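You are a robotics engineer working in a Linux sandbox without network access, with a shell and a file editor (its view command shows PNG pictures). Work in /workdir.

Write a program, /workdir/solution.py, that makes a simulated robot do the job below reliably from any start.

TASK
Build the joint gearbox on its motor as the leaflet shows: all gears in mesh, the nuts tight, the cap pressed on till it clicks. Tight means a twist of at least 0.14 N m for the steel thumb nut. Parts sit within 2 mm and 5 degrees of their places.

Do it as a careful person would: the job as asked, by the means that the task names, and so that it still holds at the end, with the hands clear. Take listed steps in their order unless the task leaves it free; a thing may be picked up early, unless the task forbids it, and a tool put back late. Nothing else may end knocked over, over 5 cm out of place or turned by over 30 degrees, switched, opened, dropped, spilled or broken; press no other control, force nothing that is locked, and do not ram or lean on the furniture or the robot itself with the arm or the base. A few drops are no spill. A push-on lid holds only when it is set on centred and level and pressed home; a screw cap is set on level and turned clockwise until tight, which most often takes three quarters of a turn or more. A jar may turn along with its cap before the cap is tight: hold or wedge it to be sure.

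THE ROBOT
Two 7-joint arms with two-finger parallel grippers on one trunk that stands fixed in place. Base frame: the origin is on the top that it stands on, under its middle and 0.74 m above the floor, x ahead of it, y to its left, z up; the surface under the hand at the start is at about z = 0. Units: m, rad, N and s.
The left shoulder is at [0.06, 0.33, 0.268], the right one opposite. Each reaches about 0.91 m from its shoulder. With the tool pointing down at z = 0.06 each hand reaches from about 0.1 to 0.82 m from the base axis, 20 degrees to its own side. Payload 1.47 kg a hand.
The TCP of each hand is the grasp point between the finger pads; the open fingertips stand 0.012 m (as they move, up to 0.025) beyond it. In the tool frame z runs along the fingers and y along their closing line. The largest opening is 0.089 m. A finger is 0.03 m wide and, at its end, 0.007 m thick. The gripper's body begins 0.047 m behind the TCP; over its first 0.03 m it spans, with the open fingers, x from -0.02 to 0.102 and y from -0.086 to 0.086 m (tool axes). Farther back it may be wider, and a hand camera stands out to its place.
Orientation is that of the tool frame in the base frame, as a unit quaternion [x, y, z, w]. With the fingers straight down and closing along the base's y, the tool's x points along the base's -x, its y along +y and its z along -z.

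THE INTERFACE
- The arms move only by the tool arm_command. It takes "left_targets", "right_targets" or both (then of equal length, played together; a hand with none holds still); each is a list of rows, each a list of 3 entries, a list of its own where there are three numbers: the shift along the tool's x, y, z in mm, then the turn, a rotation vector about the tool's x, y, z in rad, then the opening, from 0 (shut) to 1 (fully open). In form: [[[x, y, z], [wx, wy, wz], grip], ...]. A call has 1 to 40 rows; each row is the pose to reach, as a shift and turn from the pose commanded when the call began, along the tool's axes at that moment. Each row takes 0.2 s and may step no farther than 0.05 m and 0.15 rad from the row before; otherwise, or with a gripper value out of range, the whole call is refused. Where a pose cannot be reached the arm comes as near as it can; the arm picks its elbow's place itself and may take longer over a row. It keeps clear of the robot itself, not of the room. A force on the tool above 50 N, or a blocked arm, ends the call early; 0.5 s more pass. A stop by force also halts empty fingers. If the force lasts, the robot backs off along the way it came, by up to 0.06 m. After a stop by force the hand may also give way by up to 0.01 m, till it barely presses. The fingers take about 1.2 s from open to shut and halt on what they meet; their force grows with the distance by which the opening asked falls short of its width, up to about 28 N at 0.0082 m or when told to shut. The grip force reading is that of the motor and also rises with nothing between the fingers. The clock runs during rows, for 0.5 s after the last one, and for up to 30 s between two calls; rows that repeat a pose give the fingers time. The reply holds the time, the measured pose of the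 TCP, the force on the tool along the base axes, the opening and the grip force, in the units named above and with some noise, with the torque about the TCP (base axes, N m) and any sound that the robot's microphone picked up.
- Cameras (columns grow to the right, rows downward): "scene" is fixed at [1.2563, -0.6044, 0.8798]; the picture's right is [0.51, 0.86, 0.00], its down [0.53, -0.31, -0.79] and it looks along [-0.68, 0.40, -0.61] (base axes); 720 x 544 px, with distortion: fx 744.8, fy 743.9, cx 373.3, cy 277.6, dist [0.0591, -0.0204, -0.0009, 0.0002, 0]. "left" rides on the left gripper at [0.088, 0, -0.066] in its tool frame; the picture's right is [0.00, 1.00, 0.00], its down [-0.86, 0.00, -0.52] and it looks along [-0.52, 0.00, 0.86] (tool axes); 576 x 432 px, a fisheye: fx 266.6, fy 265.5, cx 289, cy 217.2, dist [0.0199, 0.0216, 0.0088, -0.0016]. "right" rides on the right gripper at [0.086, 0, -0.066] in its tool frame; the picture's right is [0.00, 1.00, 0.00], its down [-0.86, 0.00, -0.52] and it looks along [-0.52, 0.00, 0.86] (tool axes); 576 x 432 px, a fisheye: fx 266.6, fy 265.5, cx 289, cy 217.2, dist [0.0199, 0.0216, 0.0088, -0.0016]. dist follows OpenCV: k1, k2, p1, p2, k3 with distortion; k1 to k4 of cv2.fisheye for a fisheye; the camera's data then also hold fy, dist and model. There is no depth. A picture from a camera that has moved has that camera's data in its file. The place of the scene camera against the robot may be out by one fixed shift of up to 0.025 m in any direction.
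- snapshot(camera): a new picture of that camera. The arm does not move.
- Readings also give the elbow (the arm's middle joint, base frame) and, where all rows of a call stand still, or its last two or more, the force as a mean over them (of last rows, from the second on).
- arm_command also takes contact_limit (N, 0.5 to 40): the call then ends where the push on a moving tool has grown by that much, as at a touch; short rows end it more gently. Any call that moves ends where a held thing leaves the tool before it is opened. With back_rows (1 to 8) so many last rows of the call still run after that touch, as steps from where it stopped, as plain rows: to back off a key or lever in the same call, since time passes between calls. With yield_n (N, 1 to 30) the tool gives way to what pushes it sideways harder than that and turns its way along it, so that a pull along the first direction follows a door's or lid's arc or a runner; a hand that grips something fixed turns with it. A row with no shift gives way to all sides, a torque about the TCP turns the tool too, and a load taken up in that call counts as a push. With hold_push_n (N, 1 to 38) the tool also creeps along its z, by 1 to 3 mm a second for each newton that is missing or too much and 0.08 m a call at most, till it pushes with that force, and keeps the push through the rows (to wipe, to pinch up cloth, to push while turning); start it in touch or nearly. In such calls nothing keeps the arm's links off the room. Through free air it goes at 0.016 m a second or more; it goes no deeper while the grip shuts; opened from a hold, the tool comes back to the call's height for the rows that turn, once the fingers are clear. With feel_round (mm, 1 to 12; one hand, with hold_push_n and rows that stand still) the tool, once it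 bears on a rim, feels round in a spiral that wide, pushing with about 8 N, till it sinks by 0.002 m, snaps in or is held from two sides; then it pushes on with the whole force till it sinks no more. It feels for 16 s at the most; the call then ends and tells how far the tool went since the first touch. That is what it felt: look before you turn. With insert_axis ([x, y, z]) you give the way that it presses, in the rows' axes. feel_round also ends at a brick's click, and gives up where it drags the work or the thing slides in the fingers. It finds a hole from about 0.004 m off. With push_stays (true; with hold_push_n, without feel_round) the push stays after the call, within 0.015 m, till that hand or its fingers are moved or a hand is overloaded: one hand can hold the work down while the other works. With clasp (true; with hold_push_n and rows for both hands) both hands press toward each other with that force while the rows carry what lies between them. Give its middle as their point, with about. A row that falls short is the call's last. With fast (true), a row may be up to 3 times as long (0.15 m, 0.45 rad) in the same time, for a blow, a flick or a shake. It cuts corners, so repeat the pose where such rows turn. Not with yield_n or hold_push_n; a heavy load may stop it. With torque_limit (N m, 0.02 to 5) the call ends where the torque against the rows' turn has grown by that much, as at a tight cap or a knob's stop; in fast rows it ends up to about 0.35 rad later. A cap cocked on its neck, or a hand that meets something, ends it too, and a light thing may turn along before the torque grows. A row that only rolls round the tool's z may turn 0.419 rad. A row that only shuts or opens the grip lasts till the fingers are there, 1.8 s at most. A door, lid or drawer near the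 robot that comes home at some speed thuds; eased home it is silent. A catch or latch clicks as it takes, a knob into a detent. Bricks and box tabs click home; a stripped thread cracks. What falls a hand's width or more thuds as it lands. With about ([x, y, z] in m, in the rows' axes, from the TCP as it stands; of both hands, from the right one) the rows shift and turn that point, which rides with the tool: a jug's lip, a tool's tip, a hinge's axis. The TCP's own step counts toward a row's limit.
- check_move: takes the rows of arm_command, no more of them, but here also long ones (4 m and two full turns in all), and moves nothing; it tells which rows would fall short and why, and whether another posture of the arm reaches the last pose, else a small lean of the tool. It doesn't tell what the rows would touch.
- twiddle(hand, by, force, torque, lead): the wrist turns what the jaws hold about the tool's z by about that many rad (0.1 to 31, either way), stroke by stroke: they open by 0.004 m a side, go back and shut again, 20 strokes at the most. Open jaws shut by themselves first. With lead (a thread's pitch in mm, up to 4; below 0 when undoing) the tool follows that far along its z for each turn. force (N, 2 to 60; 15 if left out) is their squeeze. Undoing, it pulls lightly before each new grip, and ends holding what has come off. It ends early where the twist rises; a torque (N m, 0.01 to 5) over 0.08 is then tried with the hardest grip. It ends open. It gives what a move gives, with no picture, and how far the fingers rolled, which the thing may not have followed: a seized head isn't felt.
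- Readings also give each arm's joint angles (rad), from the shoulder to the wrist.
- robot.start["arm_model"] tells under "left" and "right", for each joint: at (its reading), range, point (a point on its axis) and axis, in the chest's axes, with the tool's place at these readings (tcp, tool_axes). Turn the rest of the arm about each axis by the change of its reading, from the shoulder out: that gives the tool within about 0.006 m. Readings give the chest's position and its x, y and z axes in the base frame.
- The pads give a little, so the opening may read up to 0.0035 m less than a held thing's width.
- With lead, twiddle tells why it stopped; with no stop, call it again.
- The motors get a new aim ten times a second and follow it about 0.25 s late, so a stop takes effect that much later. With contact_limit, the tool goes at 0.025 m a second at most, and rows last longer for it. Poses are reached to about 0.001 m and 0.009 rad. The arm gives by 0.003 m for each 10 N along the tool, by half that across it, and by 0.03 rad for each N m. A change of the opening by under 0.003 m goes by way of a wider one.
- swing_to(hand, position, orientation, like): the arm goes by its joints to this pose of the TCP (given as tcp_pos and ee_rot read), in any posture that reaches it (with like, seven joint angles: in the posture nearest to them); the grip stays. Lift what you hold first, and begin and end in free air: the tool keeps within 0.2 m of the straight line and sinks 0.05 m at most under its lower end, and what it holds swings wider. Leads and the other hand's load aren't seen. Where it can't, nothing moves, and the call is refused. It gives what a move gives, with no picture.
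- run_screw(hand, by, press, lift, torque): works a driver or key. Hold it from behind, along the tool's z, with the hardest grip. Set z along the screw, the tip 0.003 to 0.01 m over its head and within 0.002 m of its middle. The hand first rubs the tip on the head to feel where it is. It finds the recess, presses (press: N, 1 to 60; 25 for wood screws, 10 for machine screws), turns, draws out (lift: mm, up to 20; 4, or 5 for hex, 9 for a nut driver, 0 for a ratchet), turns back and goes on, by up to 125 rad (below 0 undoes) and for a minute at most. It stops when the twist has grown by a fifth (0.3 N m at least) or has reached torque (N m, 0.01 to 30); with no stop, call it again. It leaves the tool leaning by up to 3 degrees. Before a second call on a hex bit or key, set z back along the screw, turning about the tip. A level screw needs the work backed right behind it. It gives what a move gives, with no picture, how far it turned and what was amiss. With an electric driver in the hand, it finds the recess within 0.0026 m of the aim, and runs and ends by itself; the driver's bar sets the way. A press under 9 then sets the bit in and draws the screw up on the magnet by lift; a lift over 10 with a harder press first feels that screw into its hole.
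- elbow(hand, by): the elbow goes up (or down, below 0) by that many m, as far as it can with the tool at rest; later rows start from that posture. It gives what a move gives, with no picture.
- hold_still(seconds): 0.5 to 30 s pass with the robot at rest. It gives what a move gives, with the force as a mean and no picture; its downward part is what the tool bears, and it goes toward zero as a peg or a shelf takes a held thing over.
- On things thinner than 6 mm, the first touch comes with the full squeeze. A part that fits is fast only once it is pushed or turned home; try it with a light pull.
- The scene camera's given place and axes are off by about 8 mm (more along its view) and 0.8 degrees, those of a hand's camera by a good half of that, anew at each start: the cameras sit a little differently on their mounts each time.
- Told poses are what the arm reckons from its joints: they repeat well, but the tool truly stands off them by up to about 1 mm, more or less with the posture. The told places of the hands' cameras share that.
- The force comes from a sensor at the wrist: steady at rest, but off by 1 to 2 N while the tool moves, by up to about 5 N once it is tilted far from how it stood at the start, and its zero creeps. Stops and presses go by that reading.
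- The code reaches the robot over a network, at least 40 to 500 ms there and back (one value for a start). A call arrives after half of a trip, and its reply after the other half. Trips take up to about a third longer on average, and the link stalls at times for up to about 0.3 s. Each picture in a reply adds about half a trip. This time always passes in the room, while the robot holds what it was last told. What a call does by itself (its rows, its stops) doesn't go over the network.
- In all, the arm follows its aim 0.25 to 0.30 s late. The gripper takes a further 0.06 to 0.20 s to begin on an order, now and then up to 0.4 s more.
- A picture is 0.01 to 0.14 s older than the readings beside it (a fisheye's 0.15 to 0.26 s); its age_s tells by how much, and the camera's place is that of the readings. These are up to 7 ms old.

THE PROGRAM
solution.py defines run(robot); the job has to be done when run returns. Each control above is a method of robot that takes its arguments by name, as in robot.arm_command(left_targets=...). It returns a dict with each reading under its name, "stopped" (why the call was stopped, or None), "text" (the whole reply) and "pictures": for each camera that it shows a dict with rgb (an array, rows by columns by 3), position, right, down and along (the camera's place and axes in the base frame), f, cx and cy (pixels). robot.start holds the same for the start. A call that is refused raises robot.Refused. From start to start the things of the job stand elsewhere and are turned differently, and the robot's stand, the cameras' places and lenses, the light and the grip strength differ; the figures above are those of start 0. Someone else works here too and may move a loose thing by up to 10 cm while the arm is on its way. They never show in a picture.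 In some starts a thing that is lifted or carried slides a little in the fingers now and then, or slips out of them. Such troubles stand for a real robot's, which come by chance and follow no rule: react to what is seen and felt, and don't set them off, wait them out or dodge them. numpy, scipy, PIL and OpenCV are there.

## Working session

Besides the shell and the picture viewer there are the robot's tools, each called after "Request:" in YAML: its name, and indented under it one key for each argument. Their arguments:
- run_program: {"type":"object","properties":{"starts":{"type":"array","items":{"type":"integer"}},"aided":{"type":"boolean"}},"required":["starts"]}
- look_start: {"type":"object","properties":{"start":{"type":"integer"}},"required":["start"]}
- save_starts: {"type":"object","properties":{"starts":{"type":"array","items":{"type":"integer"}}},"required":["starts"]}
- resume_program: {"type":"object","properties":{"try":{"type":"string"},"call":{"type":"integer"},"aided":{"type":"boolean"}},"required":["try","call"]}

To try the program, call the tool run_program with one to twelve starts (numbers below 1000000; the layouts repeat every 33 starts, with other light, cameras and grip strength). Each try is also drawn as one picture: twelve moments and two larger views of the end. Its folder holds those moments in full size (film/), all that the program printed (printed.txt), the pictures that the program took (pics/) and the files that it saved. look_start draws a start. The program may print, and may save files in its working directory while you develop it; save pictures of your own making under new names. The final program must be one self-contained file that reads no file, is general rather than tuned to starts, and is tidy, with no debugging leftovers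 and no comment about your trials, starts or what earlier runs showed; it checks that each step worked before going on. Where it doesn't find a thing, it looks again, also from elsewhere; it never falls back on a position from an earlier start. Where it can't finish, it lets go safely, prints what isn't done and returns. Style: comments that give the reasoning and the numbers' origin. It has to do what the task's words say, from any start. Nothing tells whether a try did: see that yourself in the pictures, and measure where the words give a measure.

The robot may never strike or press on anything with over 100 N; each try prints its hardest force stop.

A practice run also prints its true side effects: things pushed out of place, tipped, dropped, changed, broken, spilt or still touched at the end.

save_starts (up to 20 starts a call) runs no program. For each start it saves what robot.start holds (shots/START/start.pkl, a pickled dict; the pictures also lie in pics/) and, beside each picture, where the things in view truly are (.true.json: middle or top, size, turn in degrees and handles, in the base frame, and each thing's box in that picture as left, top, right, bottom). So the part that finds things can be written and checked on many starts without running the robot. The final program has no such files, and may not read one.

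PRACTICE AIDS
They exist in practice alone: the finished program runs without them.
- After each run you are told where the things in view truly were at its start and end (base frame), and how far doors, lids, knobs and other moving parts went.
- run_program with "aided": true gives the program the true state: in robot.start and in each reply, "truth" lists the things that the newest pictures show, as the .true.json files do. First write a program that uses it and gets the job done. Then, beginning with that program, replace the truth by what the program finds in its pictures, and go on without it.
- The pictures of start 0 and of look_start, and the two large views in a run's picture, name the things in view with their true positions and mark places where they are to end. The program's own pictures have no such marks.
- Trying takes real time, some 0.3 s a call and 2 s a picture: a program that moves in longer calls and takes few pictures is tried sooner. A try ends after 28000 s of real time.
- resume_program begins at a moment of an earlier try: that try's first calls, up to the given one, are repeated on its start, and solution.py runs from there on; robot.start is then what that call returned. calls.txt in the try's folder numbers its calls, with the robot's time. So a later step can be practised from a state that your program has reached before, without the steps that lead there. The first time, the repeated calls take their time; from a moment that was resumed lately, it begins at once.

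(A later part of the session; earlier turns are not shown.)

```bash
cd /workdir; cat src/50_vision.py src/55_tumbled.py
```

```text
# ========================================= Matching outlines =========================================
# An outline is an array of edge points in the thing's own axes. A row holds x, y, the outward normal,
# the direction in which its wall faces, and the wall's lower and upper height: a wall that faces
# the camera shows its lower edge against the background, any other its upper edge.
# A pose is (x, y, z, turn about z, tilt about x, tilt about y).

def circle(radius, low, high, count=48, hole=False, middle=(0, 0)):
    spokes = heading(np.arange(count) * 2 * np.pi / count)[:, :2]
    normals = -spokes if hole else spokes
    return np.c_[middle + radius * spokes, normals, normals, np.tile([low, high], (count, 1))]


def edge(a, b, low, high, count):
    """A straight edge with the thing on its left."""
    normal = unit(np.array([b[1] - a[1], a[0] - b[0]], float))
    return np.c_[np.linspace(a, b, count), np.tile([*normal, *normal, low, high], (count, 1))]


def around(piece, count):
    """The piece repeated evenly round the z axis."""
    turns = turn(np.outer(np.arange(count) * 2 * np.pi / count, UP))[:, :2, :2]
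    return np.vstack([np.c_[(piece[:, :6].reshape(-1, 2) @ t.T).reshape(-1, 6), piece[:, 6:]] for t in turns])


def tooth(base, base_width, tip, tip_width, low, high):
    """Both flanks and the tip of a tooth along the x axis, between two radii (all in mm)."""
    way = np.sign(tip - base)
    corners = np.array([(base, -way * base_width / 2), (tip, -way * tip_width / 2),
                        (tip, way * tip_width / 2), (base, way * base_width / 2)]) * MM
    piece = np.vstack([edge(*corners[:2], low * MM, high * MM, 3), edge(*corners[2:], low * MM, high * MM, 3)])
    piece[:, 4:6] = way, 0
    return piece


def outlines():
    """For each kind, pairs of (map, outline). Colour is coarse in the pictures, so teeth and holes
    are also matched by brightness: top faces catch more light than walls. A nut's wall is left
    out, as it mirrors what is round it."""
    ring_teeth = around(tooth(54.5, 5.2, 51.5, 2.6, 0, 16), 84).reshape(42, 2, -1, 8)[:, 1].reshape(-1, 8)
    carrier_arm = np.vstack([edge(*np.multiply(ends, MM), 0, CARRIER.height, count) for ends, count in (
        (((14, -10), (39, -10)), 8), (((44.5, -4), (44.5, 4)), 4), (((39, 10), (14, 10)), 8))]
        + [circle(3.65 * MM, 1 * MM, CARRIER.height, 8, True, (STUD_CIRCLE, 0))])

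    def gear(kind, flanks, bore):
        return [(kind, around(tooth(*flanks, 0, 12), kind.repeats)), ("bright", around(tooth(*flanks, 12, 12), kind.repeats)),
                ("bright", circle(bore * MM, kind.height, kind.height, 40, hole=True))]

    return {RING: [(RING, circle(60.8 * MM, 0, RING.height, 126)), (RING, ring_teeth)],
            PLANET: gear(PLANET, (17.0, 3.8, 19.6, 2.5), 5.2), SUN: gear(SUN, (13.3, 3.4, 16.0, 2.4), 4.2),
            CARRIER: [(CARRIER, around(carrier_arm, 3))],
            NUT: [(NUT, circle(10.2 * MM, NUT.height, NUT.height, 32)),
                  ("bright", circle(3.1 * MM, NUT.height, NUT.height, 32, hole=True))],
            CAP: [("dark", circle(8.7 * MM, 0, CAP.height - 0.5 * MM))]}


OUTLINES = outlines()
SHIFTS, SPIN, TILTS = np.eye(6)[:3], np.eye(6)[3], np.eye(6)[4:]      # directions in which to vary a pose


def placed(view, outline, poses):
    """The outline's points and normals in the base frame, for each pose."""
    axes = turn(np.c_[poses[:, 4:], np.zeros(len(poses))]) @ turn(np.outer(poses[:, 3], UP))
    points, normals, facing = (outline[:, i:i + 2] @ axes[:, :, :2].transpose(0, 2, 1) for i in (0, 2, 4))
    points = points + poses[:, None, :3]
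    heights = np.where(((view.place - points) * facing).sum(-1) > 0, outline[:, 6], outline[:, 7])
    return points + heights[..., None] * axes[:, None, :, 2], normals


def contrast(view, key, outline, poses, reach):
    """How much higher the map is just inside than just outside each point, from -1 to 1."""
    points, normals = placed(view, outline, poses)
    inside, outside_ = view.sample(view.maps[key], np.array([points - reach * normals, points + reach * normals]))
    return np.tanh(2 * (inside - outside_)) if key in ("bright", "dark") else inside - outside_


def search(score, pose, moves, counts):
    """The best pose on a grid of so many moves each way, then on ever finer small grids.
    `score` takes poses and the grid's relative fineness."""
    moves = np.array(moves)
    wide = np.array(list(itertools.product(*[range(-count, count + 1) for count in counts])))
    poses = pose + wide @ moves
    pose = poses[np.argmax(np.concatenate([score(some, 1.0) for some in np.array_split(poses, 1 + len(poses) // 2000)]))]
    near = np.array(list(itertools.product((0, -1, 1), repeat=len(moves)))) @ moves
    for fineness in 0.5 ** np.arange(1, 6):
        for _ in range(6):
            best = np.argmax(score(pose + fineness * near, fineness))
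            pose = pose + fineness * near[best]
            if best == 0:
                break
    return pose


def match(views, pieces, pose, moves, counts, coarse, fine):
    """Fits an outline to the views. Contrast is taken `coarse` apart at first and `fine` at last.
    Returns the pose, the mean contrast of the points in view, and their share of all points. A piece
    that the light shows reversed counts for nothing in that mean."""
    def contrasts(poses, reach):
        return [contrast(view, key, outline, poses, reach) for view in views for key, outline in pieces]

    def score(poses, fineness):
        reach = max(fine, coarse * fineness)        # two reaches give a peak in place of a plateau
        return np.nansum(np.hstack(contrasts(poses, reach) + contrasts(poses, reach / 2)), 1)

    pose = search(score, np.array(pose, float), moves, counts)
    values = contrasts(pose[None], 1.5 * fine)
    seen = np.isfinite(np.hstack(values))
    return pose, sum(max(np.nansum(piece), 0) for piece in values) / max(seen.sum(), 1), seen.mean()


# ========================================== Finding things ==========================================

PLATE_OUTLINE = around(edge((PLATE_HALF, -0.055), (PLATE_HALF, 0.055), 0, PLATE_TOP, 14), 4)
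CELL = 2.5 * MM         # of the grid on which parts are spotted; about a pixel from half a metre
CORES = {RING: (0.051, 0.061), CARRIER: (0, 0.03), SUN: (0, 0.014), CAP: (0, 0.008), PLANET: (0, 0.019), NUT: (0, 0.009)}
MOTOR_PIECES = [("thing", PLATE_OUTLINE), ("thing", circle(RIM_OUTER, RIM_TOP, RIM_TOP))]
MOTOR_EDGES = np.vstack([piece for _, piece in MOTOR_PIECES])[:, [0, 1, 2, 3, 4, 5, 7, 7]]      # the upper ones show best


def leaflet_outline():
    """The leaflet's lower edge and sides; it leans along x from the middle of its lower edge."""
    half = LEAFLET_WIDTH / 2
    sides = [edge((LEAFLET_RUN, half), (0.01, half), 0, 0, 24), edge((0.01, -half), (LEAFLET_RUN, -half), 0, 0, 24)]
    for side in sides:
        side[:, 6:] = side[:, :1] * LEAFLET_HEIGHT / LEAFLET_RUN
    return np.vstack([edge((0, half), (0, -half), 0, 0, 40)] + sides)


def find_motor(views):
    """The place where all views show something of the motor's size with bare table round it."""
    spokes = heading(np.arange(12) * np.pi / 6)
    body = np.vstack([r * spokes + UP * z for r, z in ((0.02, RIM_TOP), (0.05, RIM_TOP), (0.055, PLATE_TOP))])
    places = np.array(list(itertools.product(np.arange(0.1, 0.85, 0.01), np.arange(-0.6, 0.6, 0.01), [0.0])))
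    score = 0
    for view in views:
        inside = view.sample(view.maps[NUT], places[:, None] + body)
        beside = view.sample(view.maps["thing"], places[:, None] + 0.125 * np.vstack([spokes, spokes @ turn(UP * 0.26)]))
        score = score + 2 * np.nan_to_num(inside - 0.8).mean(1) + np.nan_to_num(0.5 - beside).mean(1)
    return places[np.argmax(score)]


def fit_motor(views, middle):
    """The motor's rough pose. Each camera is off in its own way, so each view is fitted by itself."""
    fits = [match([view], MOTOR_PIECES, [*middle, 0, 0, 0], [*SHIFTS[:2] * 0.008, SPIN * np.pi / 16],
                  (5, 5, 4), 0.016, 0.004) for view in views]
    poses = np.array([pose for pose, _, _ in fits])
    weights = np.array([max(quality * share, 0) for _, quality, share in fits])
    square = np.angle(weights ** 4 @ np.exp(4j * poses[:, 3])) / 4
    return Motor(np.average(poses[:, :3], 0, weights ** 4 + 1e-9), square), weights.max()


def fit_leaflet(views, motor):
    """The leaflet stands within half a metre of the motor and roughly faces it."""
    pieces = [("thing", leaflet_outline())]
    fits = []
    for angle in motor.square + np.arange(4) * np.pi / 2:
        moves = [np.r_[heading(angle + a), 0, 0, 0] * 0.02 for a in (0, np.pi / 2)] + [SPIN * 0.1]
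        pose, quality, share = match(views, pieces, [*motor.middle + 0.19 * heading(angle), angle, 0, 0],
                                     moves, (5, 9, 4), 0.035, 0.006)
        fits.append((quality * share, angle, pose))
    quality, angle, pose = max(fits, key=lambda fit: fit[0])
    return (pose[:3], heading(pose[3])), heading(angle), quality


def edge_marks(view, outline, pose):
    """The outline's points that stand against bare table, and the pixels of the edges within 4 px of
    them. The colour maps would widen the thing. Green less the thing's own share of red is zero all
    over it, lit or shaded, and grows in proportion to the table's share of a pixel."""
    (points,), (normals,) = placed(view, outline, pose[None])
    across = normals * np.linalg.norm(points - view.place, axis=1, keepdims=True) / view.focal[0]
    steps = np.linspace(-4, 4, 33)
    lines = points[:, None] + steps[:, None] * across[:, None]
    thing = view.sample(view.maps["thing"], lines)
    good = (thing[:, 0] > 0.6) & (thing[:, -1] < 0.4)
    red, green = view.sample(view.rgb[..., :2].astype(np.float32) + 1, lines[good]).T
    table = green - red * green[:10].sum(0) / red[:10].sum(0)
    weights = np.maximum(ndimage.gaussian_filter1d(table, 3, axis=0, order=1), 1e-3) ** 4
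    offsets = steps @ weights / weights.sum(0)
    return outline[good], view.pixels(points[good] + offsets[:, None] * across[good])


def track_motor(view, motor):
    """The motor's pose in one near view, good to about 1 mm, and how well it fits."""
    def misses(x):
        (points,), (normals,) = placed(view, rows, np.r_[x[:2], 0, x[2], 0, 0][None])
        return ((view.on_level(pixels, points[:, 2:]) - points) * normals).sum(1) / MM

    pose, quality, _ = match([view], MOTOR_PIECES, [*motor.middle, motor.square, 0, 0],
                             [*SHIFTS[:2] * 0.003, SPIN * 0.04], (3, 3, 2), 0.006, 0.002)
    rows, pixels = edge_marks(view, MOTOR_EDGES, pose)
    if len(rows) < 20:
        return motor, 0.0
    x = least_squares(misses, pose[[0, 1, 3]], loss="soft_l1", f_scale=0.2, x_scale=0.003).x
    return Motor(at_height(x, 0), x[2], motor.stud + x[2] - motor.square), quality


def calibrate(views, told, motor):
    """The camera mount and the motor's pose with which one hand's views of the motor agree best,
    and the median miss in pixels."""
    def misses(x):
        pose, result = np.r_[x[6:8], 0, x[8], 0, 0], []
        for view, (rows, pixels) in zip(views, marks):
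            view.mount(x[:6])
            (points,), (normals,) = placed(view, rows, pose[None])
            miss = ((view.on_level(pixels, points[:, 2:]) - points) * normals).sum(1)
            result.append(miss / np.linalg.norm(points - view.place, axis=1) * view.focal[0])
        # What no view shows is settled by how far a mount is said to be off along and about each axis.
        return np.concatenate(result + [(x[:6] - told) / np.repeat([0.0025, 0.0045], 3)])

    x = np.r_[told, motor.middle[:2], motor.square]
    poses = [match([view], MOTOR_PIECES, [*motor.middle, motor.square, 0, 0],
                   [*SHIFTS[:2] * 0.004, SPIN * 0.04], (4, 4, 2), 0.008, 0.002)[0] for view in views]
    for _ in range(3):
        marks = [edge_marks(view, MOTOR_EDGES, pose) for view, pose in zip(views, poses)]
        x = least_squares(misses, x, loss="soft_l1", f_scale=0.3, x_scale=0.003).x
        poses = [np.r_[x[6:8], 0, x[8], 0, 0]] * len(views)
    return x[:6], Motor(poses[0][:3], x[8]), np.median(np.abs(misses(x)))


def find_stud(views, motor):
    """One stud lies square to the foot. On the smooth tray the studs show as strong edges."""
    def edges(angle):
        studs = motor.middle + STUD_CIRCLE * heading(angle + THIRD * np.arange(3))
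        skins = THREAD_RADIUS * heading(np.arange(8) * np.pi / 4) + UP * np.linspace(0.065, 0.09, 6)[:, None, None]
        return sum(np.nansum(view.sample(image, studs[:, None, None] + skins)) for view, image in zip(views, images))

    images = [ndimage.gaussian_gradient_magnitude(np.log(view.rgb.mean(-1, dtype=np.float32) + 8), 1) for view in views]
    return max(motor.square + np.arange(4) * np.pi / 2, key=edges)


def band(inner, outer):
    """A kernel that averages between two radii on the spotting grid."""
    cells = np.arange(-int(outer / CELL), int(outer / CELL) + 1) * CELL
    radii = np.hypot(*np.meshgrid(cells, cells))
    kernel = ((radii >= inner) & (radii <= outer)).astype(np.float32)
    return kernel / kernel.sum()


def spot(view, room, missing=None):
    """Brings the room's list of loose parts up to date with a view.

    Each colour map is laid flat on the table, where a part is a patch of its own size with bare
    table round it. What the view does not show counts a little against a part, but in favour of
    one of the `missing` kind, which may have rolled up against something."""
    cells = [np.arange(0.015 - size / 2, size / 2 - 0.015, CELL) for size in (BENCH_DEPTH, BENCH_WIDTH)]
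    table = room.motor.middle + np.dstack(np.meshgrid(*cells, 0.0)) @ turn(UP * bearing(room.wall[0])).T
    blocked = view.covered(room.solids())
    steep = apart(table, view.place) < 1.6 * view.place[2]      # flatter rays smear a part too far
    anything = np.maximum(view.maps["thing"], view.maps[CAP] ** 3)
    for kind, core in CORES.items():
        foot = kind.bases[0]
        layers = np.where(blocked[..., None], np.float32("nan"), np.dstack([view.maps[kind], anything]))
        flat = view.sample(layers, table + UP * (foot + kind.height / 2))
        unseen = ~steep | np.isnan(flat[..., 0])
        flat[unseen] = 0.7 if kind is missing else 0.3, 0.3
        filled = cv2.filter2D(flat, -1, band(*core)) * (1.4 if kind is CARRIER else 1)     # gaps between arms
        beside = cv2.filter2D(flat[..., 1], -1, band(kind.radius + 0.009, kind.radius + 0.018))
        score = cv2.GaussianBlur(filled[..., 0] - 1.5 * beside, (0, 0), 1)
        if kind in (NUT, CAP) and kind is not missing:      # or it might be a bit of something larger
            score -= 3 * cv2.filter2D(unseen.astype(np.float32), -1, band(0, kind.radius + 0.006))
        room.parts = [part for part in room.parts if part.kind is not kind
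                      or filled[..., 1].flat[apart(table, part.middle).argmin()] > 0.2]
        while score.max() > 0.45:
            place = table.reshape(-1, 3)[score.argmax()] + UP * foot
            part = Part(kind, place, trust=score.max() + 10 * kind.radius - np.linalg.norm(place - view.place) / 2)
            if kind is CARRIER:     # how it is turned decides from where it can be grasped
                part = measure(view, part, 0.009)[0]
            rivals = [other for other in room.parts if overlap(part, other)]
            if all(part.trust > other.trust - 0.05 * (other.kind is kind) and not other.examined for other in rivals):
                room.parts = [other for other in room.parts if other not in rivals] + [part]
            score[apart(table, place) < 1.8 * kind.radius + 0.005] = 0


def overlap(a, b):
    """Whether two sightings can't both be true. Something may lie inside the ring, though, and the
    carrier on its block."""
    inside = (a.kind is RING) != (b.kind is RING) and apart(a.middle, b.middle) < 0.04
    stacked = {a.kind, b.kind} == {CARRIER, BLOCK}
    return not (inside or stacked) and apart(a.middle, b.middle) < 0.85 * (a.kind.radius + b.kind.radius)


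def measure(view, part, slack):
    """Fits a part that stands upright to the view, within `slack` of where it is thought to be.
    Returns the part and how well it fits, from 0 to 1."""
    kind, fits = part.kind, []
    ray = (part.place - view.place) / (part.place - view.place)[2]
    for foot in kind.bases:
        pose = np.r_[part.place + ray * (foot - part.place[2]), part.angle, 0, 0]
        step = 0.003 if kind in (RING, CARRIER) else 0.001
        moves, counts = [*SHIFTS[:2] * step], [int(np.ceil(slack / step))] * 2
        if kind in (RING, PLANET, SUN):     # first as a plain drum, since teeth have many near misses
            drum = circle(kind.radius, 0, RING.height) if kind is RING else circle(kind.radius - 0.002, 0, TEETH)
            pose = match([view], [(kind, drum)], pose, moves, counts, 0.006, 0.004)[0]
            step, moves, counts = 0.0007, [*SHIFTS[:2] * 0.0007], [3, 3]
        if kind.repeats:
            moves, counts = moves + [SPIN * kind.period / 12], counts + [6]
        pose, quality, share = match([view], OUTLINES[kind], pose, moves, counts, 2 * step, 0.0008)
        fits.append((Part(kind, pose[:3], pose[3], trust=part.trust), quality * min(1, 2 * share)))
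    return max(fits, key=lambda fit: fit[1])


def refit(view, part, way, slack):
    """Fits a part in the fingers, which may lie up to `slack` off along `way` and be turned a little.
    Returns it and how well it fits."""
    kind = part.kind
    moves, counts = [np.r_[way * 0.001, 0, 0, 0]], [int(slack / 0.001)]
    if kind in (PLANET, SUN):
        moves, counts = moves + [SPIN * kind.period / 16], counts + [5]
    pose, quality, _ = match([view], OUTLINES[kind], part.pose, moves, counts, 0.0016, 0.0008)
    return Part.posed(kind, pose), quality


def locate(view, ring, pivot):
    """Fits the ring, which may have slid down, turned, and tipped about the pads at `pivot`."""
    tips = [np.r_[np.cross(axis, ring.place - pivot), 0, axis[:2]] * 0.035 for axis in np.eye(3)[:2]]
    moves = [SHIFTS[2] * 0.002, *tips, *SHIFTS[:2] * 0.001, SPIN * 0.01]
    pose, quality, _ = match([view], OUTLINES[RING], ring.pose, moves, (5, 3, 3, 0, 0, 0), 0.003, 0.0008)
    return Part.posed(RING, pose), quality


def inspect(views, kind, seat):
    """Fits a part that is on its stud or in the tray, at its seat or up to 42 mm above it, as high
    as it could hang. Its bore is filled now, and left out. Returns it and how well it fits."""
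    pieces = OUTLINES[kind][:-1] if kind in (PLANET, SUN, NUT) else OUTLINES[kind]
    moves, counts = [SHIFTS[2] * 0.001], [22]
    if kind.repeats:
        count = 30 if kind is CARRIER else 6
        moves, counts = moves + [SPIN * kind.period / (2 * count)], counts + [count]
    pose = match(views, pieces, np.r_[seat + UP * 0.02, 0, 0, 0], moves, counts, 0.002, 0.0008)[0]
    moves = [*SHIFTS[:2] * 0.0005] + moves[len(views) == 1:]        # one view can't tell near from high
    if kind is RING and len(views) > 1:
        moves += [*TILTS * 0.02]
    pose, quality, _ = match(views, pieces, pose, moves, [1] * len(moves), 0.0015, 0.0008)
    return Part.posed(kind, pose), quality



# ================================== Parts that may lie any way up ==================================

def cast(origin, rays, kind, poses):
    """For each pose (rows) and ray (columns): whether it sees the part's own colour, and whether its
    bore. Polished steel shows the table's colour wherever it mirrors the ray downward."""
    axes = turn(np.c_[poses[:, 4:], np.zeros(len(poses))])[:, :, 2]
    start, rays, axes = (array.astype(np.float32) for array in (origin - poses[:, :3], rays, axes))
    level, climb = (start * axes).sum(1, keepdims=True), axes @ rays.T + 1e-7   # along the part's axis
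    slant = 1.0001 - climb ** 2
    nearest = (level * climb - start @ rays.T) / slant      # how far on the ray passes the axis
    miss = (start ** 2).sum(1, keepdims=True) - level ** 2 - slant * nearest ** 2       # and by how much, squared
    depth, wall = np.ones_like(climb), np.zeros_like(climb)
    for radius, low, high in DRUMS[kind].tolist():
        half, ends = np.sqrt(np.maximum(radius ** 2 - miss, 0) / slant), ((low - level) / climb, (high - level) / climb)
        enter = np.maximum(nearest - half, np.minimum(*ends))
        hit = (enter < np.minimum(nearest + half, np.maximum(*ends))) & (enter < depth)
        depth, wall = np.where(hit, enter, depth), np.where(hit, (enter == nearest - half) / np.float32(radius), wall)
    bore = (wall == 0) & (miss + slant * (depth - nearest) ** 2 < BORES[kind] ** 2) & ((climb > 0) | (kind is not CAP))
    shown = (depth < 1) & ~bore
    if kind is NUT:
        outward = start[:, 2:] + depth * rays[:, 2] - (level + depth * climb) * axes[:, 2:]
        shown &= rays[:, 2] > 2 * np.where(wall > 0, slant * (depth - nearest) * outward * wall ** 2, climb * axes[:, 2:])
    return shown, bore


def drum_score(views, part, slack):
    """A function that scores poses of a small part: up to 1 for each ray that meets it, by how well
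    the view there agrees. It is scaled by the number of such rays in an average pose."""
    kind, patches = part.kind, []
    size = np.hypot(kind.radius, kind.height / 2)
    steps = np.linspace(-1, 1, 44) * (size + slack)
    for view in views:
        across = turn(np.cross(view.axes[:, 2], unit(part.middle - view.place))) @ view.axes[:, :2]
        points = part.middle + np.dstack(np.meshgrid(steps, steps)).reshape(-1, 2) @ across.T
        colour, bright = (view.sample(view.maps[key], points) for key in (kind, "bright"))
        usual = np.median(bright[colour > 0.5]) if (colour > 0.5).any() else np.nan
        gains = [2 * colour - 1, np.clip((usual - bright) / 0.2, 0, 3) - 1 + 0 * colour]      # a bore is darker by 0.4
        patches.append((view.place, unit(points - view.place), np.nan_to_num(gains)))
    count = len(views) * 2 * (size / (steps[1] - steps[0])) ** 2
    return lambda poses: sum(marks @ gain for origin, rays, gains in patches
                             for marks, gain in zip(cast(origin, rays, kind, poses), gains)) / count


def outline_score(views, part, slack):
    """A function that scores poses of the ring or the carrier by the mean contrast of its outline."""
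    kind = part.kind
    outline = OUTLINES[kind][0][1]
    if kind is RING:
        outline = np.r_[circle(RING.radius, 0, RING.height), circle(0.053, 0, RING.height, hole=True)]
    return lambda poses: np.mean([np.nan_to_num(contrast(view, kind, outline, poses, reach))
                                  for view in views for reach in (slack / 3, slack / 6)], (0, 2))


def fit_pose(views, part, slack, lowest, bands):
    """Fits a part within `slack` of where it is thought to be, with its lowest point in the range
    `lowest` and its axis in one of the `bands`: ranges of bearing and tilt. The bands are fitted one
    by one, as a part looks much the same either way up. Returns it and how well it fits."""
    def poses(x):
        tilts = x[4][:, None] * heading(x[3] + np.pi / 2)
        axes = turn(tilts)[:, :, 2]
        middles = np.c_[x[0], x[1], x[2] + kind.underside(axes[:, 2])]
        return np.c_[middles - axes * kind.height / 2, x[5], tilts[:, :2]]

    kind = part.kind
    score = (drum_score if kind in DRUMS else outline_score)(views, part, slack + np.ptp(lowest) / 4)
    where = [*np.add.outer(part.middle[:2], [-slack, slack]), lowest]
    spin = part.angle + np.array([-1.2, 1.2]) * (kind is CARRIER)
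    best = min((differential_evolution(lambda x: -score(poses(x)), [*where, *band, spin], popsize=10, maxiter=40, tol=0,
                                       recombination=0.9, seed=0, vectorized=True, updating="deferred", polish=False)
                for band in bands), key=lambda fit: fit.fun)
    return replace(Part.posed(kind, poses(best.x[:, None])[0]), trust=part.trust, examined=True), -best.fun


def band_round(axis):
    return np.add.outer([bearing(axis), np.arccos(np.clip(axis[2], -1, 1))], [-0.3, 0.3])


def identify(views, part, slack, lowest):
    """Fits a part whichever way up it lies; the ring and the carrier are too wide to stand on edge."""
    edges = np.radians([0, 25, 70, 110, 155, 180] if part.kind in DRUMS else [0, 15, 50])
    part, _ = fit_pose(views, part, slack, lowest, [((-3.6, 3.6), tilts) for tilts in zip(edges, edges[1:])])
    bands = [band_round(way * part.axes[:, 2]) for way in ((1, -1) if part.kind in DRUMS else (1,))]
    return fit_pose(views, part, 0.003, np.clip(part.lowest + np.array([-0.004, 0.004]), *lowest), bands)


def track(view, part):
    """Fits an examined part anew to one view, for where it lies; how it lies is taken as it was."""
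    return fit_pose([view], part, 0.006, [part.lowest] * 2, [[band_round(part.axes[:, 2])[0], [part.slope] * 2]])


def keep_changes(view, before, kind):
    """Leaves in a kind's map only what has changed since an earlier view from the same pose."""
    points, change = view.on_level(view.grid, RING.home + TEETH), 0
    for key, unit_change in (("green", 0.12), ("blue", 0.1), ("bright", 0.35)):
        old, new = np.nan_to_num(before.sample(before.maps[key], points)), view.maps[key]
        beyond = np.maximum(new - ndimage.maximum_filter(old, 3), ndimage.minimum_filter(old, 3) - new)
        change = np.maximum(change, beyond / unit_change)
    view.maps[kind] = view.maps[kind] * np.clip(2 * change - 0.5, 0, 1).astype(np.float32)


def find_fallen(pairs, kind, motor):
    """Finds a part that has fallen on or beside the motor, from pairs of views after and before."""
    views = [view for view, _ in pairs]
    for view, before in pairs:
        keep_changes(view, before, kind)
    cells = np.arange(-0.125, 0.125, CELL)
    fits = []
    floor = TRAY_FLOOR - (0.001 if kind in DRUMS else 0.008)        # a wide part may hang over the rim
    for levels, farthest in ((np.arange(floor, 0.1, 0.005), RIM_OUTER), ((-0.001, PLATE_TOP), np.inf)):
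        places = motor.middle + np.stack(np.meshgrid(cells, cells, np.add(levels, kind.height / 2)), -1)
        seen = np.array([view.sample(view.maps[kind], places) for view in views])
        agreed = np.nansum(seen, 0) / np.maximum(np.isfinite(seen).sum(0), 1)
        filled = cv2.filter2D(agreed.astype(np.float32), -1, band(*CORES[kind])) * (apart(places, motor.middle) < farthest)
        middle = places.reshape(-1, 3)[filled.argmax()]
        if filled.max() > 0.25:
            lowest = np.clip(middle[2] - kind.height / 2 + np.array([-0.02, 0.01]), levels[0], levels[-1])
            fits.append(identify(views, Part(kind, middle - UP * kind.height / 2), 0.006 + kind.radius / 4, lowest))
        for view in views:      # the tray hides what lies lower
            view.maps[kind][view.cover(motor.seat(None, RIM_TOP) + RIM_OUTER * heading(np.arange(16) * np.pi / 8))] = np.nan
    return max(fits, key=lambda fit: fit[1], default=(None, 0.0))
```

```bash
cd /workdir; sed -n 1,360p src/60_job.py
```

```text
# ============================================== The job ==============================================

HOVER = 0.075               # over a grasp: the whole part shows, at about 0.7 mm a pixel
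LIFT = 0.05                 # of a carried part: over all others, yet no long way to fall
OVER_MOTOR = 0.122          # the height of a carried part's foot before it is lowered
LEANS = (0.0, -0.35, -0.7, -1.0)    # for what lies out of upright reach; below 0 the camera is on top
LEAN_LIMITS = (-1.03, 0.63)         # beyond them the gripper's motor or its camera meets the table
NUT_TORQUE = 0.2            # the task asks for 0.14 at least

Grasp = namedtuple("Grasp", "reach style width opening")


def top_grasps(part, lean, offset=0.0):
    """Places and axes of the tool from which the fingers close on the part from over its top, and how
    wide it is there. `offset` moves it off the middle of the pads."""
    kind, width, tips = part.kind, part.kind.width, part.kind.tips
    if kind is RING:            # across its wall, with the inner pad on two teeth
        spokes = np.repeat(np.arange(0, 42, 2) * kind.period, 2)
        yaws, spots = spokes + np.resize([0.5, -0.5], 42) * np.pi, 0.055 * heading(spokes)
    elif kind is CARRIER:       # leaning fingers would not centre in its fork; they take an arm
        by_arm = bool(lean or offset)
        spokes, width = np.repeat(np.arange(3) * THIRD, 2), 0.02 if by_arm else width
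        yaws = spokes + np.resize([0, np.pi], 6) + (0 if by_arm else np.pi / 2)
        spots = (0.031 + abs(offset) if by_arm else CARRIER_ARM - width / 2) * heading(spokes)
        tips = tips if part.standing else 0.001
    else:                       # a planet off the pads' middle, so that the fingers fit inside the ring
        yaws = np.arange(24) * np.pi / 12
        spots = heading(yaws) * (offset or 0.006 * (kind is PLANET and not lean))
    # Leaning fingers hold near their lower corner.
    axes, corner, tip = pointing_down(yaws, lean), FINGER_HALF_WIDTH * np.sign(lean), tip_length(width)
    places = spots - axes @ [corner * 2 / 3, 0, tip]
    places[:, 2] = tips - (axes @ [corner, 0, tip])[:, 2]
    places, axes = part.place + places @ part.axes.T, part.axes @ axes
    lowest = places[:, 2] + axes[:, 2, 2] * tip - np.abs(axes[:, 2, :2]) @ [FINGER_HALF_WIDTH, width / 2 + 0.012]
    places[:, 2] += np.maximum(0.001 - lowest, 0)
    level = np.abs(axes[:, 2, 1]) < 0.25        # or a finger would land on the part as it comes down
    return places[level], axes[level], width


def side_grasps(part, lean, turns):
    """The same for a toppled part: across its widest drum, with the hand turned by `turns` from the
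    bearing of its axis. Leaning the hand the other way then turns it toward upright."""
    (radius, low, high), axis = DRUMS[part.kind][0], part.axes[:, 2]
    waist, tip = part.place + axis * (low + high) / 2, tip_length(2 * radius)
    # The pads reach well past the waist, but their lower corner stays 1 mm over the ground.
    depth = 0.3 * radius
    spare = waist[2] - part.lowest - 0.001 - depth * np.cos(lean)
    shift = np.sign(lean) * max(FINGER_HALF_WIDTH - spare / max(abs(np.sin(lean)), 1e-3), 0)
    axes = pointing_down(bearing(axis) + (np.arange(12) * np.pi / 6 if abs(axis[2]) > 0.95 else np.array(turns)), lean)
    return waist - axes @ [shift, 0, tip - depth], axes, 2 * radius


def pinches(part):
    """Grasps with upright fingers on whatever sticks out of a cramped spot, the deepest and squarest
    first. Rubber pads hold up to about 0.5 rad off square, unless both touch only with their ends."""
    spokes = heading(np.arange(72) * np.pi / 36)
    skin = np.vstack([radius * spokes + UP * z for radius, *ends in DRUMS[part.kind] for z in np.linspace(*ends, 9)])
    skin = part.place + skin @ part.axes.T
    summit, found = at_height(part.middle, skin[:, 2].max()), []
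    for yaw, offset, bite in itertools.product(np.arange(18) * np.pi / 18, (0, 0.01, -0.01), (0.012, 0.008, 0.005)):
        axes = pointing_down(yaw + np.array([0, np.pi]))
        points = (skin - summit) @ axes[0]
        points = points[(np.abs(points[:, 0] - offset) < FINGER_HALF_WIDTH) & (points[:, 2] < bite)]
        if len(points):
            one, two = (points[across > across.max() - 0.0004].mean(0) for across in (-points[:, 1], points[:, 1]))
            width = two[1] - one[1]
            skew = np.arctan2(np.linalg.norm((two - one)[::2]), width)
            if skew < 0.5 and min(one[2], two[2]) < bite - 0.0015 and width > 0.008:
                place = summit + axes[0] @ [offset, one[1] + width / 2, bite - tip_length(width)]
                found.append((skew + 20 * abs(offset) - 40 * bite, (np.array([place, place]), axes, width)))
    return [style for _, style in sorted(found, key=lambda pinch: pinch[0])]


def grasps(part):
    """All styles of grasp, the best first. The last ones are only good for getting a part out of a corner."""
    styles = []
    if part.kind not in DRUMS or part.slope < 0.6:
        styles += [top_grasps(part, lean) for lean in LEANS] + [top_grasps(part, 0.0, offset) for offset in (0.01, -0.01)]
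    if part.kind in DRUMS and not part.standing:
        styles += [side_grasps(part, lean, [np.pi * (lean > 0)]) for lean in (*LEAN_LIMITS, -0.7, 0.3)]
        styles += [side_grasps(part, lean, [0, np.pi]) for lean in LEANS]
    return [style for style in styles if len(style[0])] + (pinches(part) if part.kind in DRUMS else [])


def righting_lean(held):
    """The lean of the hand that brings a held part nearest to upright. A gear falls onto its foot from
    up to 0.9 rad, but does not stay on its edge; short of that it is laid on its rim and its hub."""
    axis, middle = held.axes[:, 2], np.mean(LEAN_LIMITS)
    upright = wrap(np.arctan2(-axis[0], -axis[2]) - middle) + middle
    short = upright - np.clip(upright, *LEAN_LIMITS)
    if held.kind in (PLANET, SUN) and abs(short) > 0.9:
        (rim, _, _), (hub, low, high) = DRUMS[held.kind]
        upright -= np.sign(short) * (np.pi / 2 + np.arctan2(rim - hub, high - low))
    return np.clip(upright, *LEAN_LIMITS)


def is_seated(part):
    """Whether no side of a part stands high. What could hold one up is 4.1 mm high at the least."""
    return part.place[2] + part.slope * part.kind.radius < part.kind.home + 0.0028


def best_of(reaches):
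    return min((reach for reach in reaches if reach), key=lambda reach: reach.cost, default=None)


class Job:
    def __init__(self, robot):
        self.robot, self.room = robot, Room()
        self.hands = [Hand(robot, side, self.room) for side in SIDES]
        self.hands[0].other, self.hands[1].other = self.hands[::-1]
        self.built = []         # (kind, its stud or None) of what is on the motor
        self.ring_angle = 0.0
        self.lifted_at = None   # where the last part was picked up
        self.used_spots = []    # where parts have been set down
        self.misses = []        # parts that turned out not to be there, or could not be grasped
        self.tumbled = set()    # kinds of which a part may no longer stand upright
        self.gallery = []       # views of the motor as it was after the last step
        self.stray = None       # a part that has, or may have, fallen on the motor

    # ---- Getting to know the place ----

    def size_up(self):
        """Finds the motor and the leaflet roughly, without moving."""
        views = [hand.look() for hand in self.hands]
        views.insert(0, self.hands[0].view(self.robot.snapshot(camera="scene")["pictures"]["scene"], own=False))
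        motor, quality = fit_motor(views, find_motor(views))
        if quality < 0.35 or not self.set_room(views, motor, doubt=0.02):
            raise Trouble("the motor and the leaflet were not found")

    def set_room(self, views, motor, doubt):
        """The bench ends at a wall behind the leaflet."""
        leaflet, toward, quality = fit_leaflet(views, motor)
        if quality > 0.12:
            self.room.motor, self.room.leaflet, self.room.doubt = motor, leaflet, doubt
            self.room.wall = (toward, motor.middle @ toward + BENCH_DEPTH / 2)
        return quality > 0.12

    def look_from(self, hands, place, yaw):
        """A view from about that pose; nearer to the arm or turned a little if it has to be."""
        shifts, turns = (a.ravel() for a in np.meshgrid([0, 0.04, 0.08], [0, 0.35, -0.35]))
        reach = best_of(hand.reach(place + np.outer(shifts, unit(at_height(hand.arm.shoulder - place, 0))),
                                   pointing_down(yaw + turns), extra=30 * shifts + np.abs(turns)) for hand in hands)
        if reach:
            with suppress(NoWay):
                reach.hand.travel(reach.posture)
                return reach.hand.look()
        return None

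    def circle_round(self, hands, place, yaws, back=0.0):
        """Views from these sides, with the hand that far `back` from the place."""
        views = [self.look_from(hands, place - back * heading(yaw), yaw) for yaw in yaws]
        return [view for view in views if view]

    def learn(self, hand):
        """Calibrates a hand's camera on the bare motor. Turning over one spot shows where the tool's
        axis is in the picture; two heights give its direction. The high views also show the parts."""
        hand.grip(FULL_OPENING)
        first = bearing(self.room.motor.middle - hand.arm.shoulder) + np.pi
        rounds = []
        for height, way in ((0.15, 1), (0.28, -1)):
            rounds.append(self.circle_round([hand], self.room.motor.middle + UP * height, first + way * THIRD * np.arange(-1, 2)))
            if len(rounds[0]) < 2:
                raise Trouble(f"the {hand.side} hand can't get over the motor")
            mount, motor, miss = calibrate(sum(rounds, []), hand.told_mount, self.room.motor)
            note("calibrated", hand.side, (mount - hand.told_mount) / MM, motor.middle / MM, np.degrees(motor.square), miss)
            if miss > 0.8:
                raise Trouble(f"the {hand.side} camera's views of the motor don't agree")
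            hand.mount = mount
        motor.stud = find_stud(rounds[0], motor) if hand.other.motor is None else hand.other.motor.stud
        motor.stud += wrap(motor.square - motor.stud, np.pi / 2)
        hand.motor, self.gallery = motor, rounds[0]
        self.set_room(sum(rounds, []), motor, doubt=0.003)
        for view in rounds[1]:
            spot(view, self.room)

    def get_ready(self):
        """The arm with less room goes second, so that the other has made way."""
        self.size_up()
        for hand in self.hands:
            hand.motor = None
        for hand in sorted(self.hands, key=lambda hand: -hand.slack(hand.q).min()):
            self.learn(hand)

    def candidates(self, kind):
        """What has been sighted of a kind, the likeliest first."""
        def worth(part):
            misses = sum(miss.kind is kind and apart(miss.place, part.place) < 0.02 for miss in self.misses)
            return part.trust - 10 * kind.radius - 0.4 * misses

        return sorted((part for part in self.room.parts if part.kind is kind and worth(part) > 0), key=worth)[::-1]

    def search(self, kind):
        """Looks over the bench from one place after another, till a part of that kind shows."""
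        views = []
        for radius, count, twist in ((0.0, 3, 1.0), (0.22, 8, 0.0), (0.30, 8, np.pi)):
            for angle in np.arange(count) * 2 * np.pi / count:
                if self.candidates(kind):
                    return self.candidates(kind)[0]
                place = self.room.motor.middle + radius * heading(angle) + UP * 0.25
                for view in self.circle_round(self.hands, place, [angle + twist]):
                    spot(view, self.room)
                    views.append(view)
        for view in views:
            spot(view, self.room, missing=kind)
        if self.candidates(kind):
            return self.candidates(kind)[0]
        if self.misses:
            self.misses.clear()
            raise Trouble(f"no {kind.name} was found that could be taken")
        raise Lost(f"no {kind.name} was found")

    def examine(self, part):
        """Finds out from four sides how a part lies that may have tumbled."""
        kind, room = part.kind, self.room
        part.trust = min(part.trust, 10 * kind.radius + 0.3)       # any new sighting counts for more
        yaws = bearing(room.motor.middle - part.place) + np.pi / 4 + np.arange(4) * np.pi / 2
        views = self.circle_round(self.hands, at_height(part.place, 0.07 + kind.radius / 2), yaws, back=0.02)
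        for view in views:
            spot(view, room)
            view.maps[kind][view.covered(room.solids())] = np.nan
        part = self.sighted(kind, part.middle)
        if part:
            seen, quality = identify(views, part, 0.014, (-0.001, 0.016)) if views else (part, 0.0)
            note("examined", len(views), kind.name, seen.middle / MM, "slope", np.degrees(seen.slope), "az", np.degrees(bearing(seen.axes[:, 2])), "low", seen.lowest / MM, quality)
            if quality > 0.2:
                room.parts[room.parts.index(part)] = replace(seen, trust=part.trust + 0.5)
            else:
                self.misses.append(part)

    def find_stray(self):
        """Takes the last views of the motor again, and sees whether a part has come to lie on it."""
        kind, room, pairs = self.stray.kind, self.room, []
        for before in self.gallery:
            before.hand.travel(before.posture)
            before.hand.grip(before.opening)
            pairs.append((before.hand.look(), before))
        part, quality = find_fallen(pairs, kind, self.gallery[0].hand.motor)
        note("stray", kind.name, *((part.middle / MM, "slope", np.degrees(part.slope), "az", np.degrees(bearing(part.axes[:, 2])), "low", part.lowest / MM) if part else ()), quality)
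        room.parts.remove(self.stray)
        self.stray = replace(part, trust=self.stray.trust) if quality > 0.15 else None
        if self.stray:
            room.parts = [other for other in room.parts if not overlap(part, other)] + [self.stray]

    def sighted(self, kind, place):
        near = [part for part in self.room.parts if part.kind is kind and apart(part.middle, place) < 0.03]
        return min(near, key=lambda part: apart(part.middle, place), default=None)

    # ---- Picking up ----

    def plan_grasp(self, part):
        """The best way to grasp a part; with 7 mm of play a side, if there is room for that."""
        for (style, (places, axes, width)), play in itertools.product(enumerate(grasps(part)), (0.007, 0.003)):
            opening = width + 2 * play
            reach = best_of(self.reach_in(hand, places, axes, HOVER, width, opening) if part is self.stray
                            else hand.reach(places, axes, HOVER, part, opening=opening) for hand in self.hands)
            if reach:
                return Grasp(reach, style, width, opening)
        return None

    @staticmethod
    def adjust_grasp(part, grasp):
        """Much the same grasp for the part as it has been measured since, or None."""
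        hand = grasp.reach.hand
        for style, (places, axes, width) in enumerate(grasps(part)):
            close = (apart(places, hand.place) < 0.03) & (np.linalg.norm(rotvec(hand.axes.T @ axes), axis=1) < 0.3)
            if close.any() and abs(width - grasp.width) < 0.002 and (style == 0) == (grasp.style == 0):
                reach = hand.reach(places[close], axes[close], HOVER, part, opening=grasp.opening)
                if reach and hand.can_go(reach.place, reach.axes):
                    return Grasp(reach, style, width, grasp.opening)
        return None

    def measure_below(self, hand, part):
        """Measures a part once more from over it, as things get moved. Returns None if it is not as expected."""
        kind, room, view = part.kind, self.room, hand.look()
        spot(view, room)
        part = self.sighted(kind, part.middle)
        if part is None or (kind in self.tumbled and not part.examined):
            note("gone", kind.name)
            return None
        seen, quality = measure(view, part, 0.009) if part.standing else track(view, part)
        note("measured", hand.side, kind.name, seen.middle / MM, np.degrees(seen.angle), np.degrees(seen.slope), quality)
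        if quality < (0.15 if part.examined else 0.3):
            self.misses.append(part)
            self.tumbled.add(kind)
            part.examined = False
            return None
        seen.examined = part.examined
        room.parts[room.parts.index(part)] = seen
        if kind is CARRIER and seen.standing and seen.place[2] > 0 and all(other.kind is not BLOCK for other in room.parts):
            room.parts.append(Part(BLOCK, at_height(seen.place, 0), trust=np.inf))
        return seen

    def approach(self, kind):
        """Brings an open hand over a part of that kind. Returns the part and how to grasp it."""
        for _ in range(16):
            part = self.search(kind)
            if kind in self.tumbled and not part.examined:
                self.find_stray() if part is self.stray else self.examine(part)
                continue
            grasp = self.plan_grasp(part)
            try:
                if grasp is None:
                    raise NoWay
                hand = grasp.reach.hand
                hand.travel(grasp.reach.posture)
            except NoWay:
                note("no grasp", kind.name, part.place / MM, grasp is None)
                self.misses.append(part)
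                continue
            note("style", grasp.style, hand.side, grasp.opening / MM)
            hand.grip(grasp.opening)
            if part is self.stray:
                self.misses.append(part)    # should it turn out not to be there, other sightings come up
                return part, grasp
            part = self.measure_below(hand, part)
            grasp = part and self.adjust_grasp(part, grasp)
            if grasp:
                return part, grasp
        raise Trouble(f"no {kind.name} could be measured")

    def close_on(self, part, grasp):
        """Lowers the open fingers round a part, closes them and looks how it sits between them. One
        that has tumbled is known less well, and only has to be held."""
        reach, kind = grasp.reach, part.kind
        hand, exact = reach.hand, part.standing and part is not self.stray
        part.examined = False       # from now on it may get pushed about
        hand.go(reach.place + UP * (HOVER - 0.02), reach.axes)
        high = hand.lower(reach.place, reach.axes, 0.03, limit=6)
        if high > (0.002 if exact else 0.006):
            raise Trouble(f"the fingers met something beside the {kind.name}")
        if high > 0.002:
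            hand.move(hand.aim[0] + UP * 0.001)
        hand.grip(0.0)
        note("grip", kind.name, hand.width / MM, (hand.place - reach.place) / MM)
        if abs(hand.width - grasp.width) > (0.0025 if exact else 0.48 * grasp.width):
            raise Trouble(f"what the fingers closed on was not as wide as a {kind.name}")
        # Closing has pushed the part to the middle between the pads.
        closing = hand.axes[:, 1]
        part = replace(part, place=part.place + closing * ((hand.place - reach.place) @ closing))
        if not exact:
            return hand.hold(part)
        seen, quality = refit(hand.look(), part, unit(np.cross(closing, UP)), 0.012)
        note("gripped", (seen.place - part.place) @ hand.axes / MM, np.degrees(seen.angle - part.angle), quality)
        if quality < 0.15 or apart(seen.place, part.place) > 0.004:
            raise Trouble(f"the {kind.name} is not in the middle of the fingers")
        hand.hold(seen if kind not in (RING, CARRIER) else part)

    @staticmethod
    def check_hold(hand, view):
        """Sees whether the held part has slid down in the fingers, and returns where it is now."""
        part = hand.holding()
        pads = hand.place + hand.axes[:, 2] * (tip_length(hand.width) - 0.004)
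        seen, quality = locate(view, part, pads) if part.kind is RING else refit(view, part, UP, 0.012)
        note("hold", (seen.place - part.place) @ hand.axes / MM, "spin", np.degrees(seen.angle - part.angle), "tilt", np.degrees(seen.tilt), quality)
        if quality < 0.15:
            raise Trouble(f"the {part.kind.name} has shifted in the fingers")
        hand.hold(seen)
        return seen

    def check_motor(self, hand, view):
```

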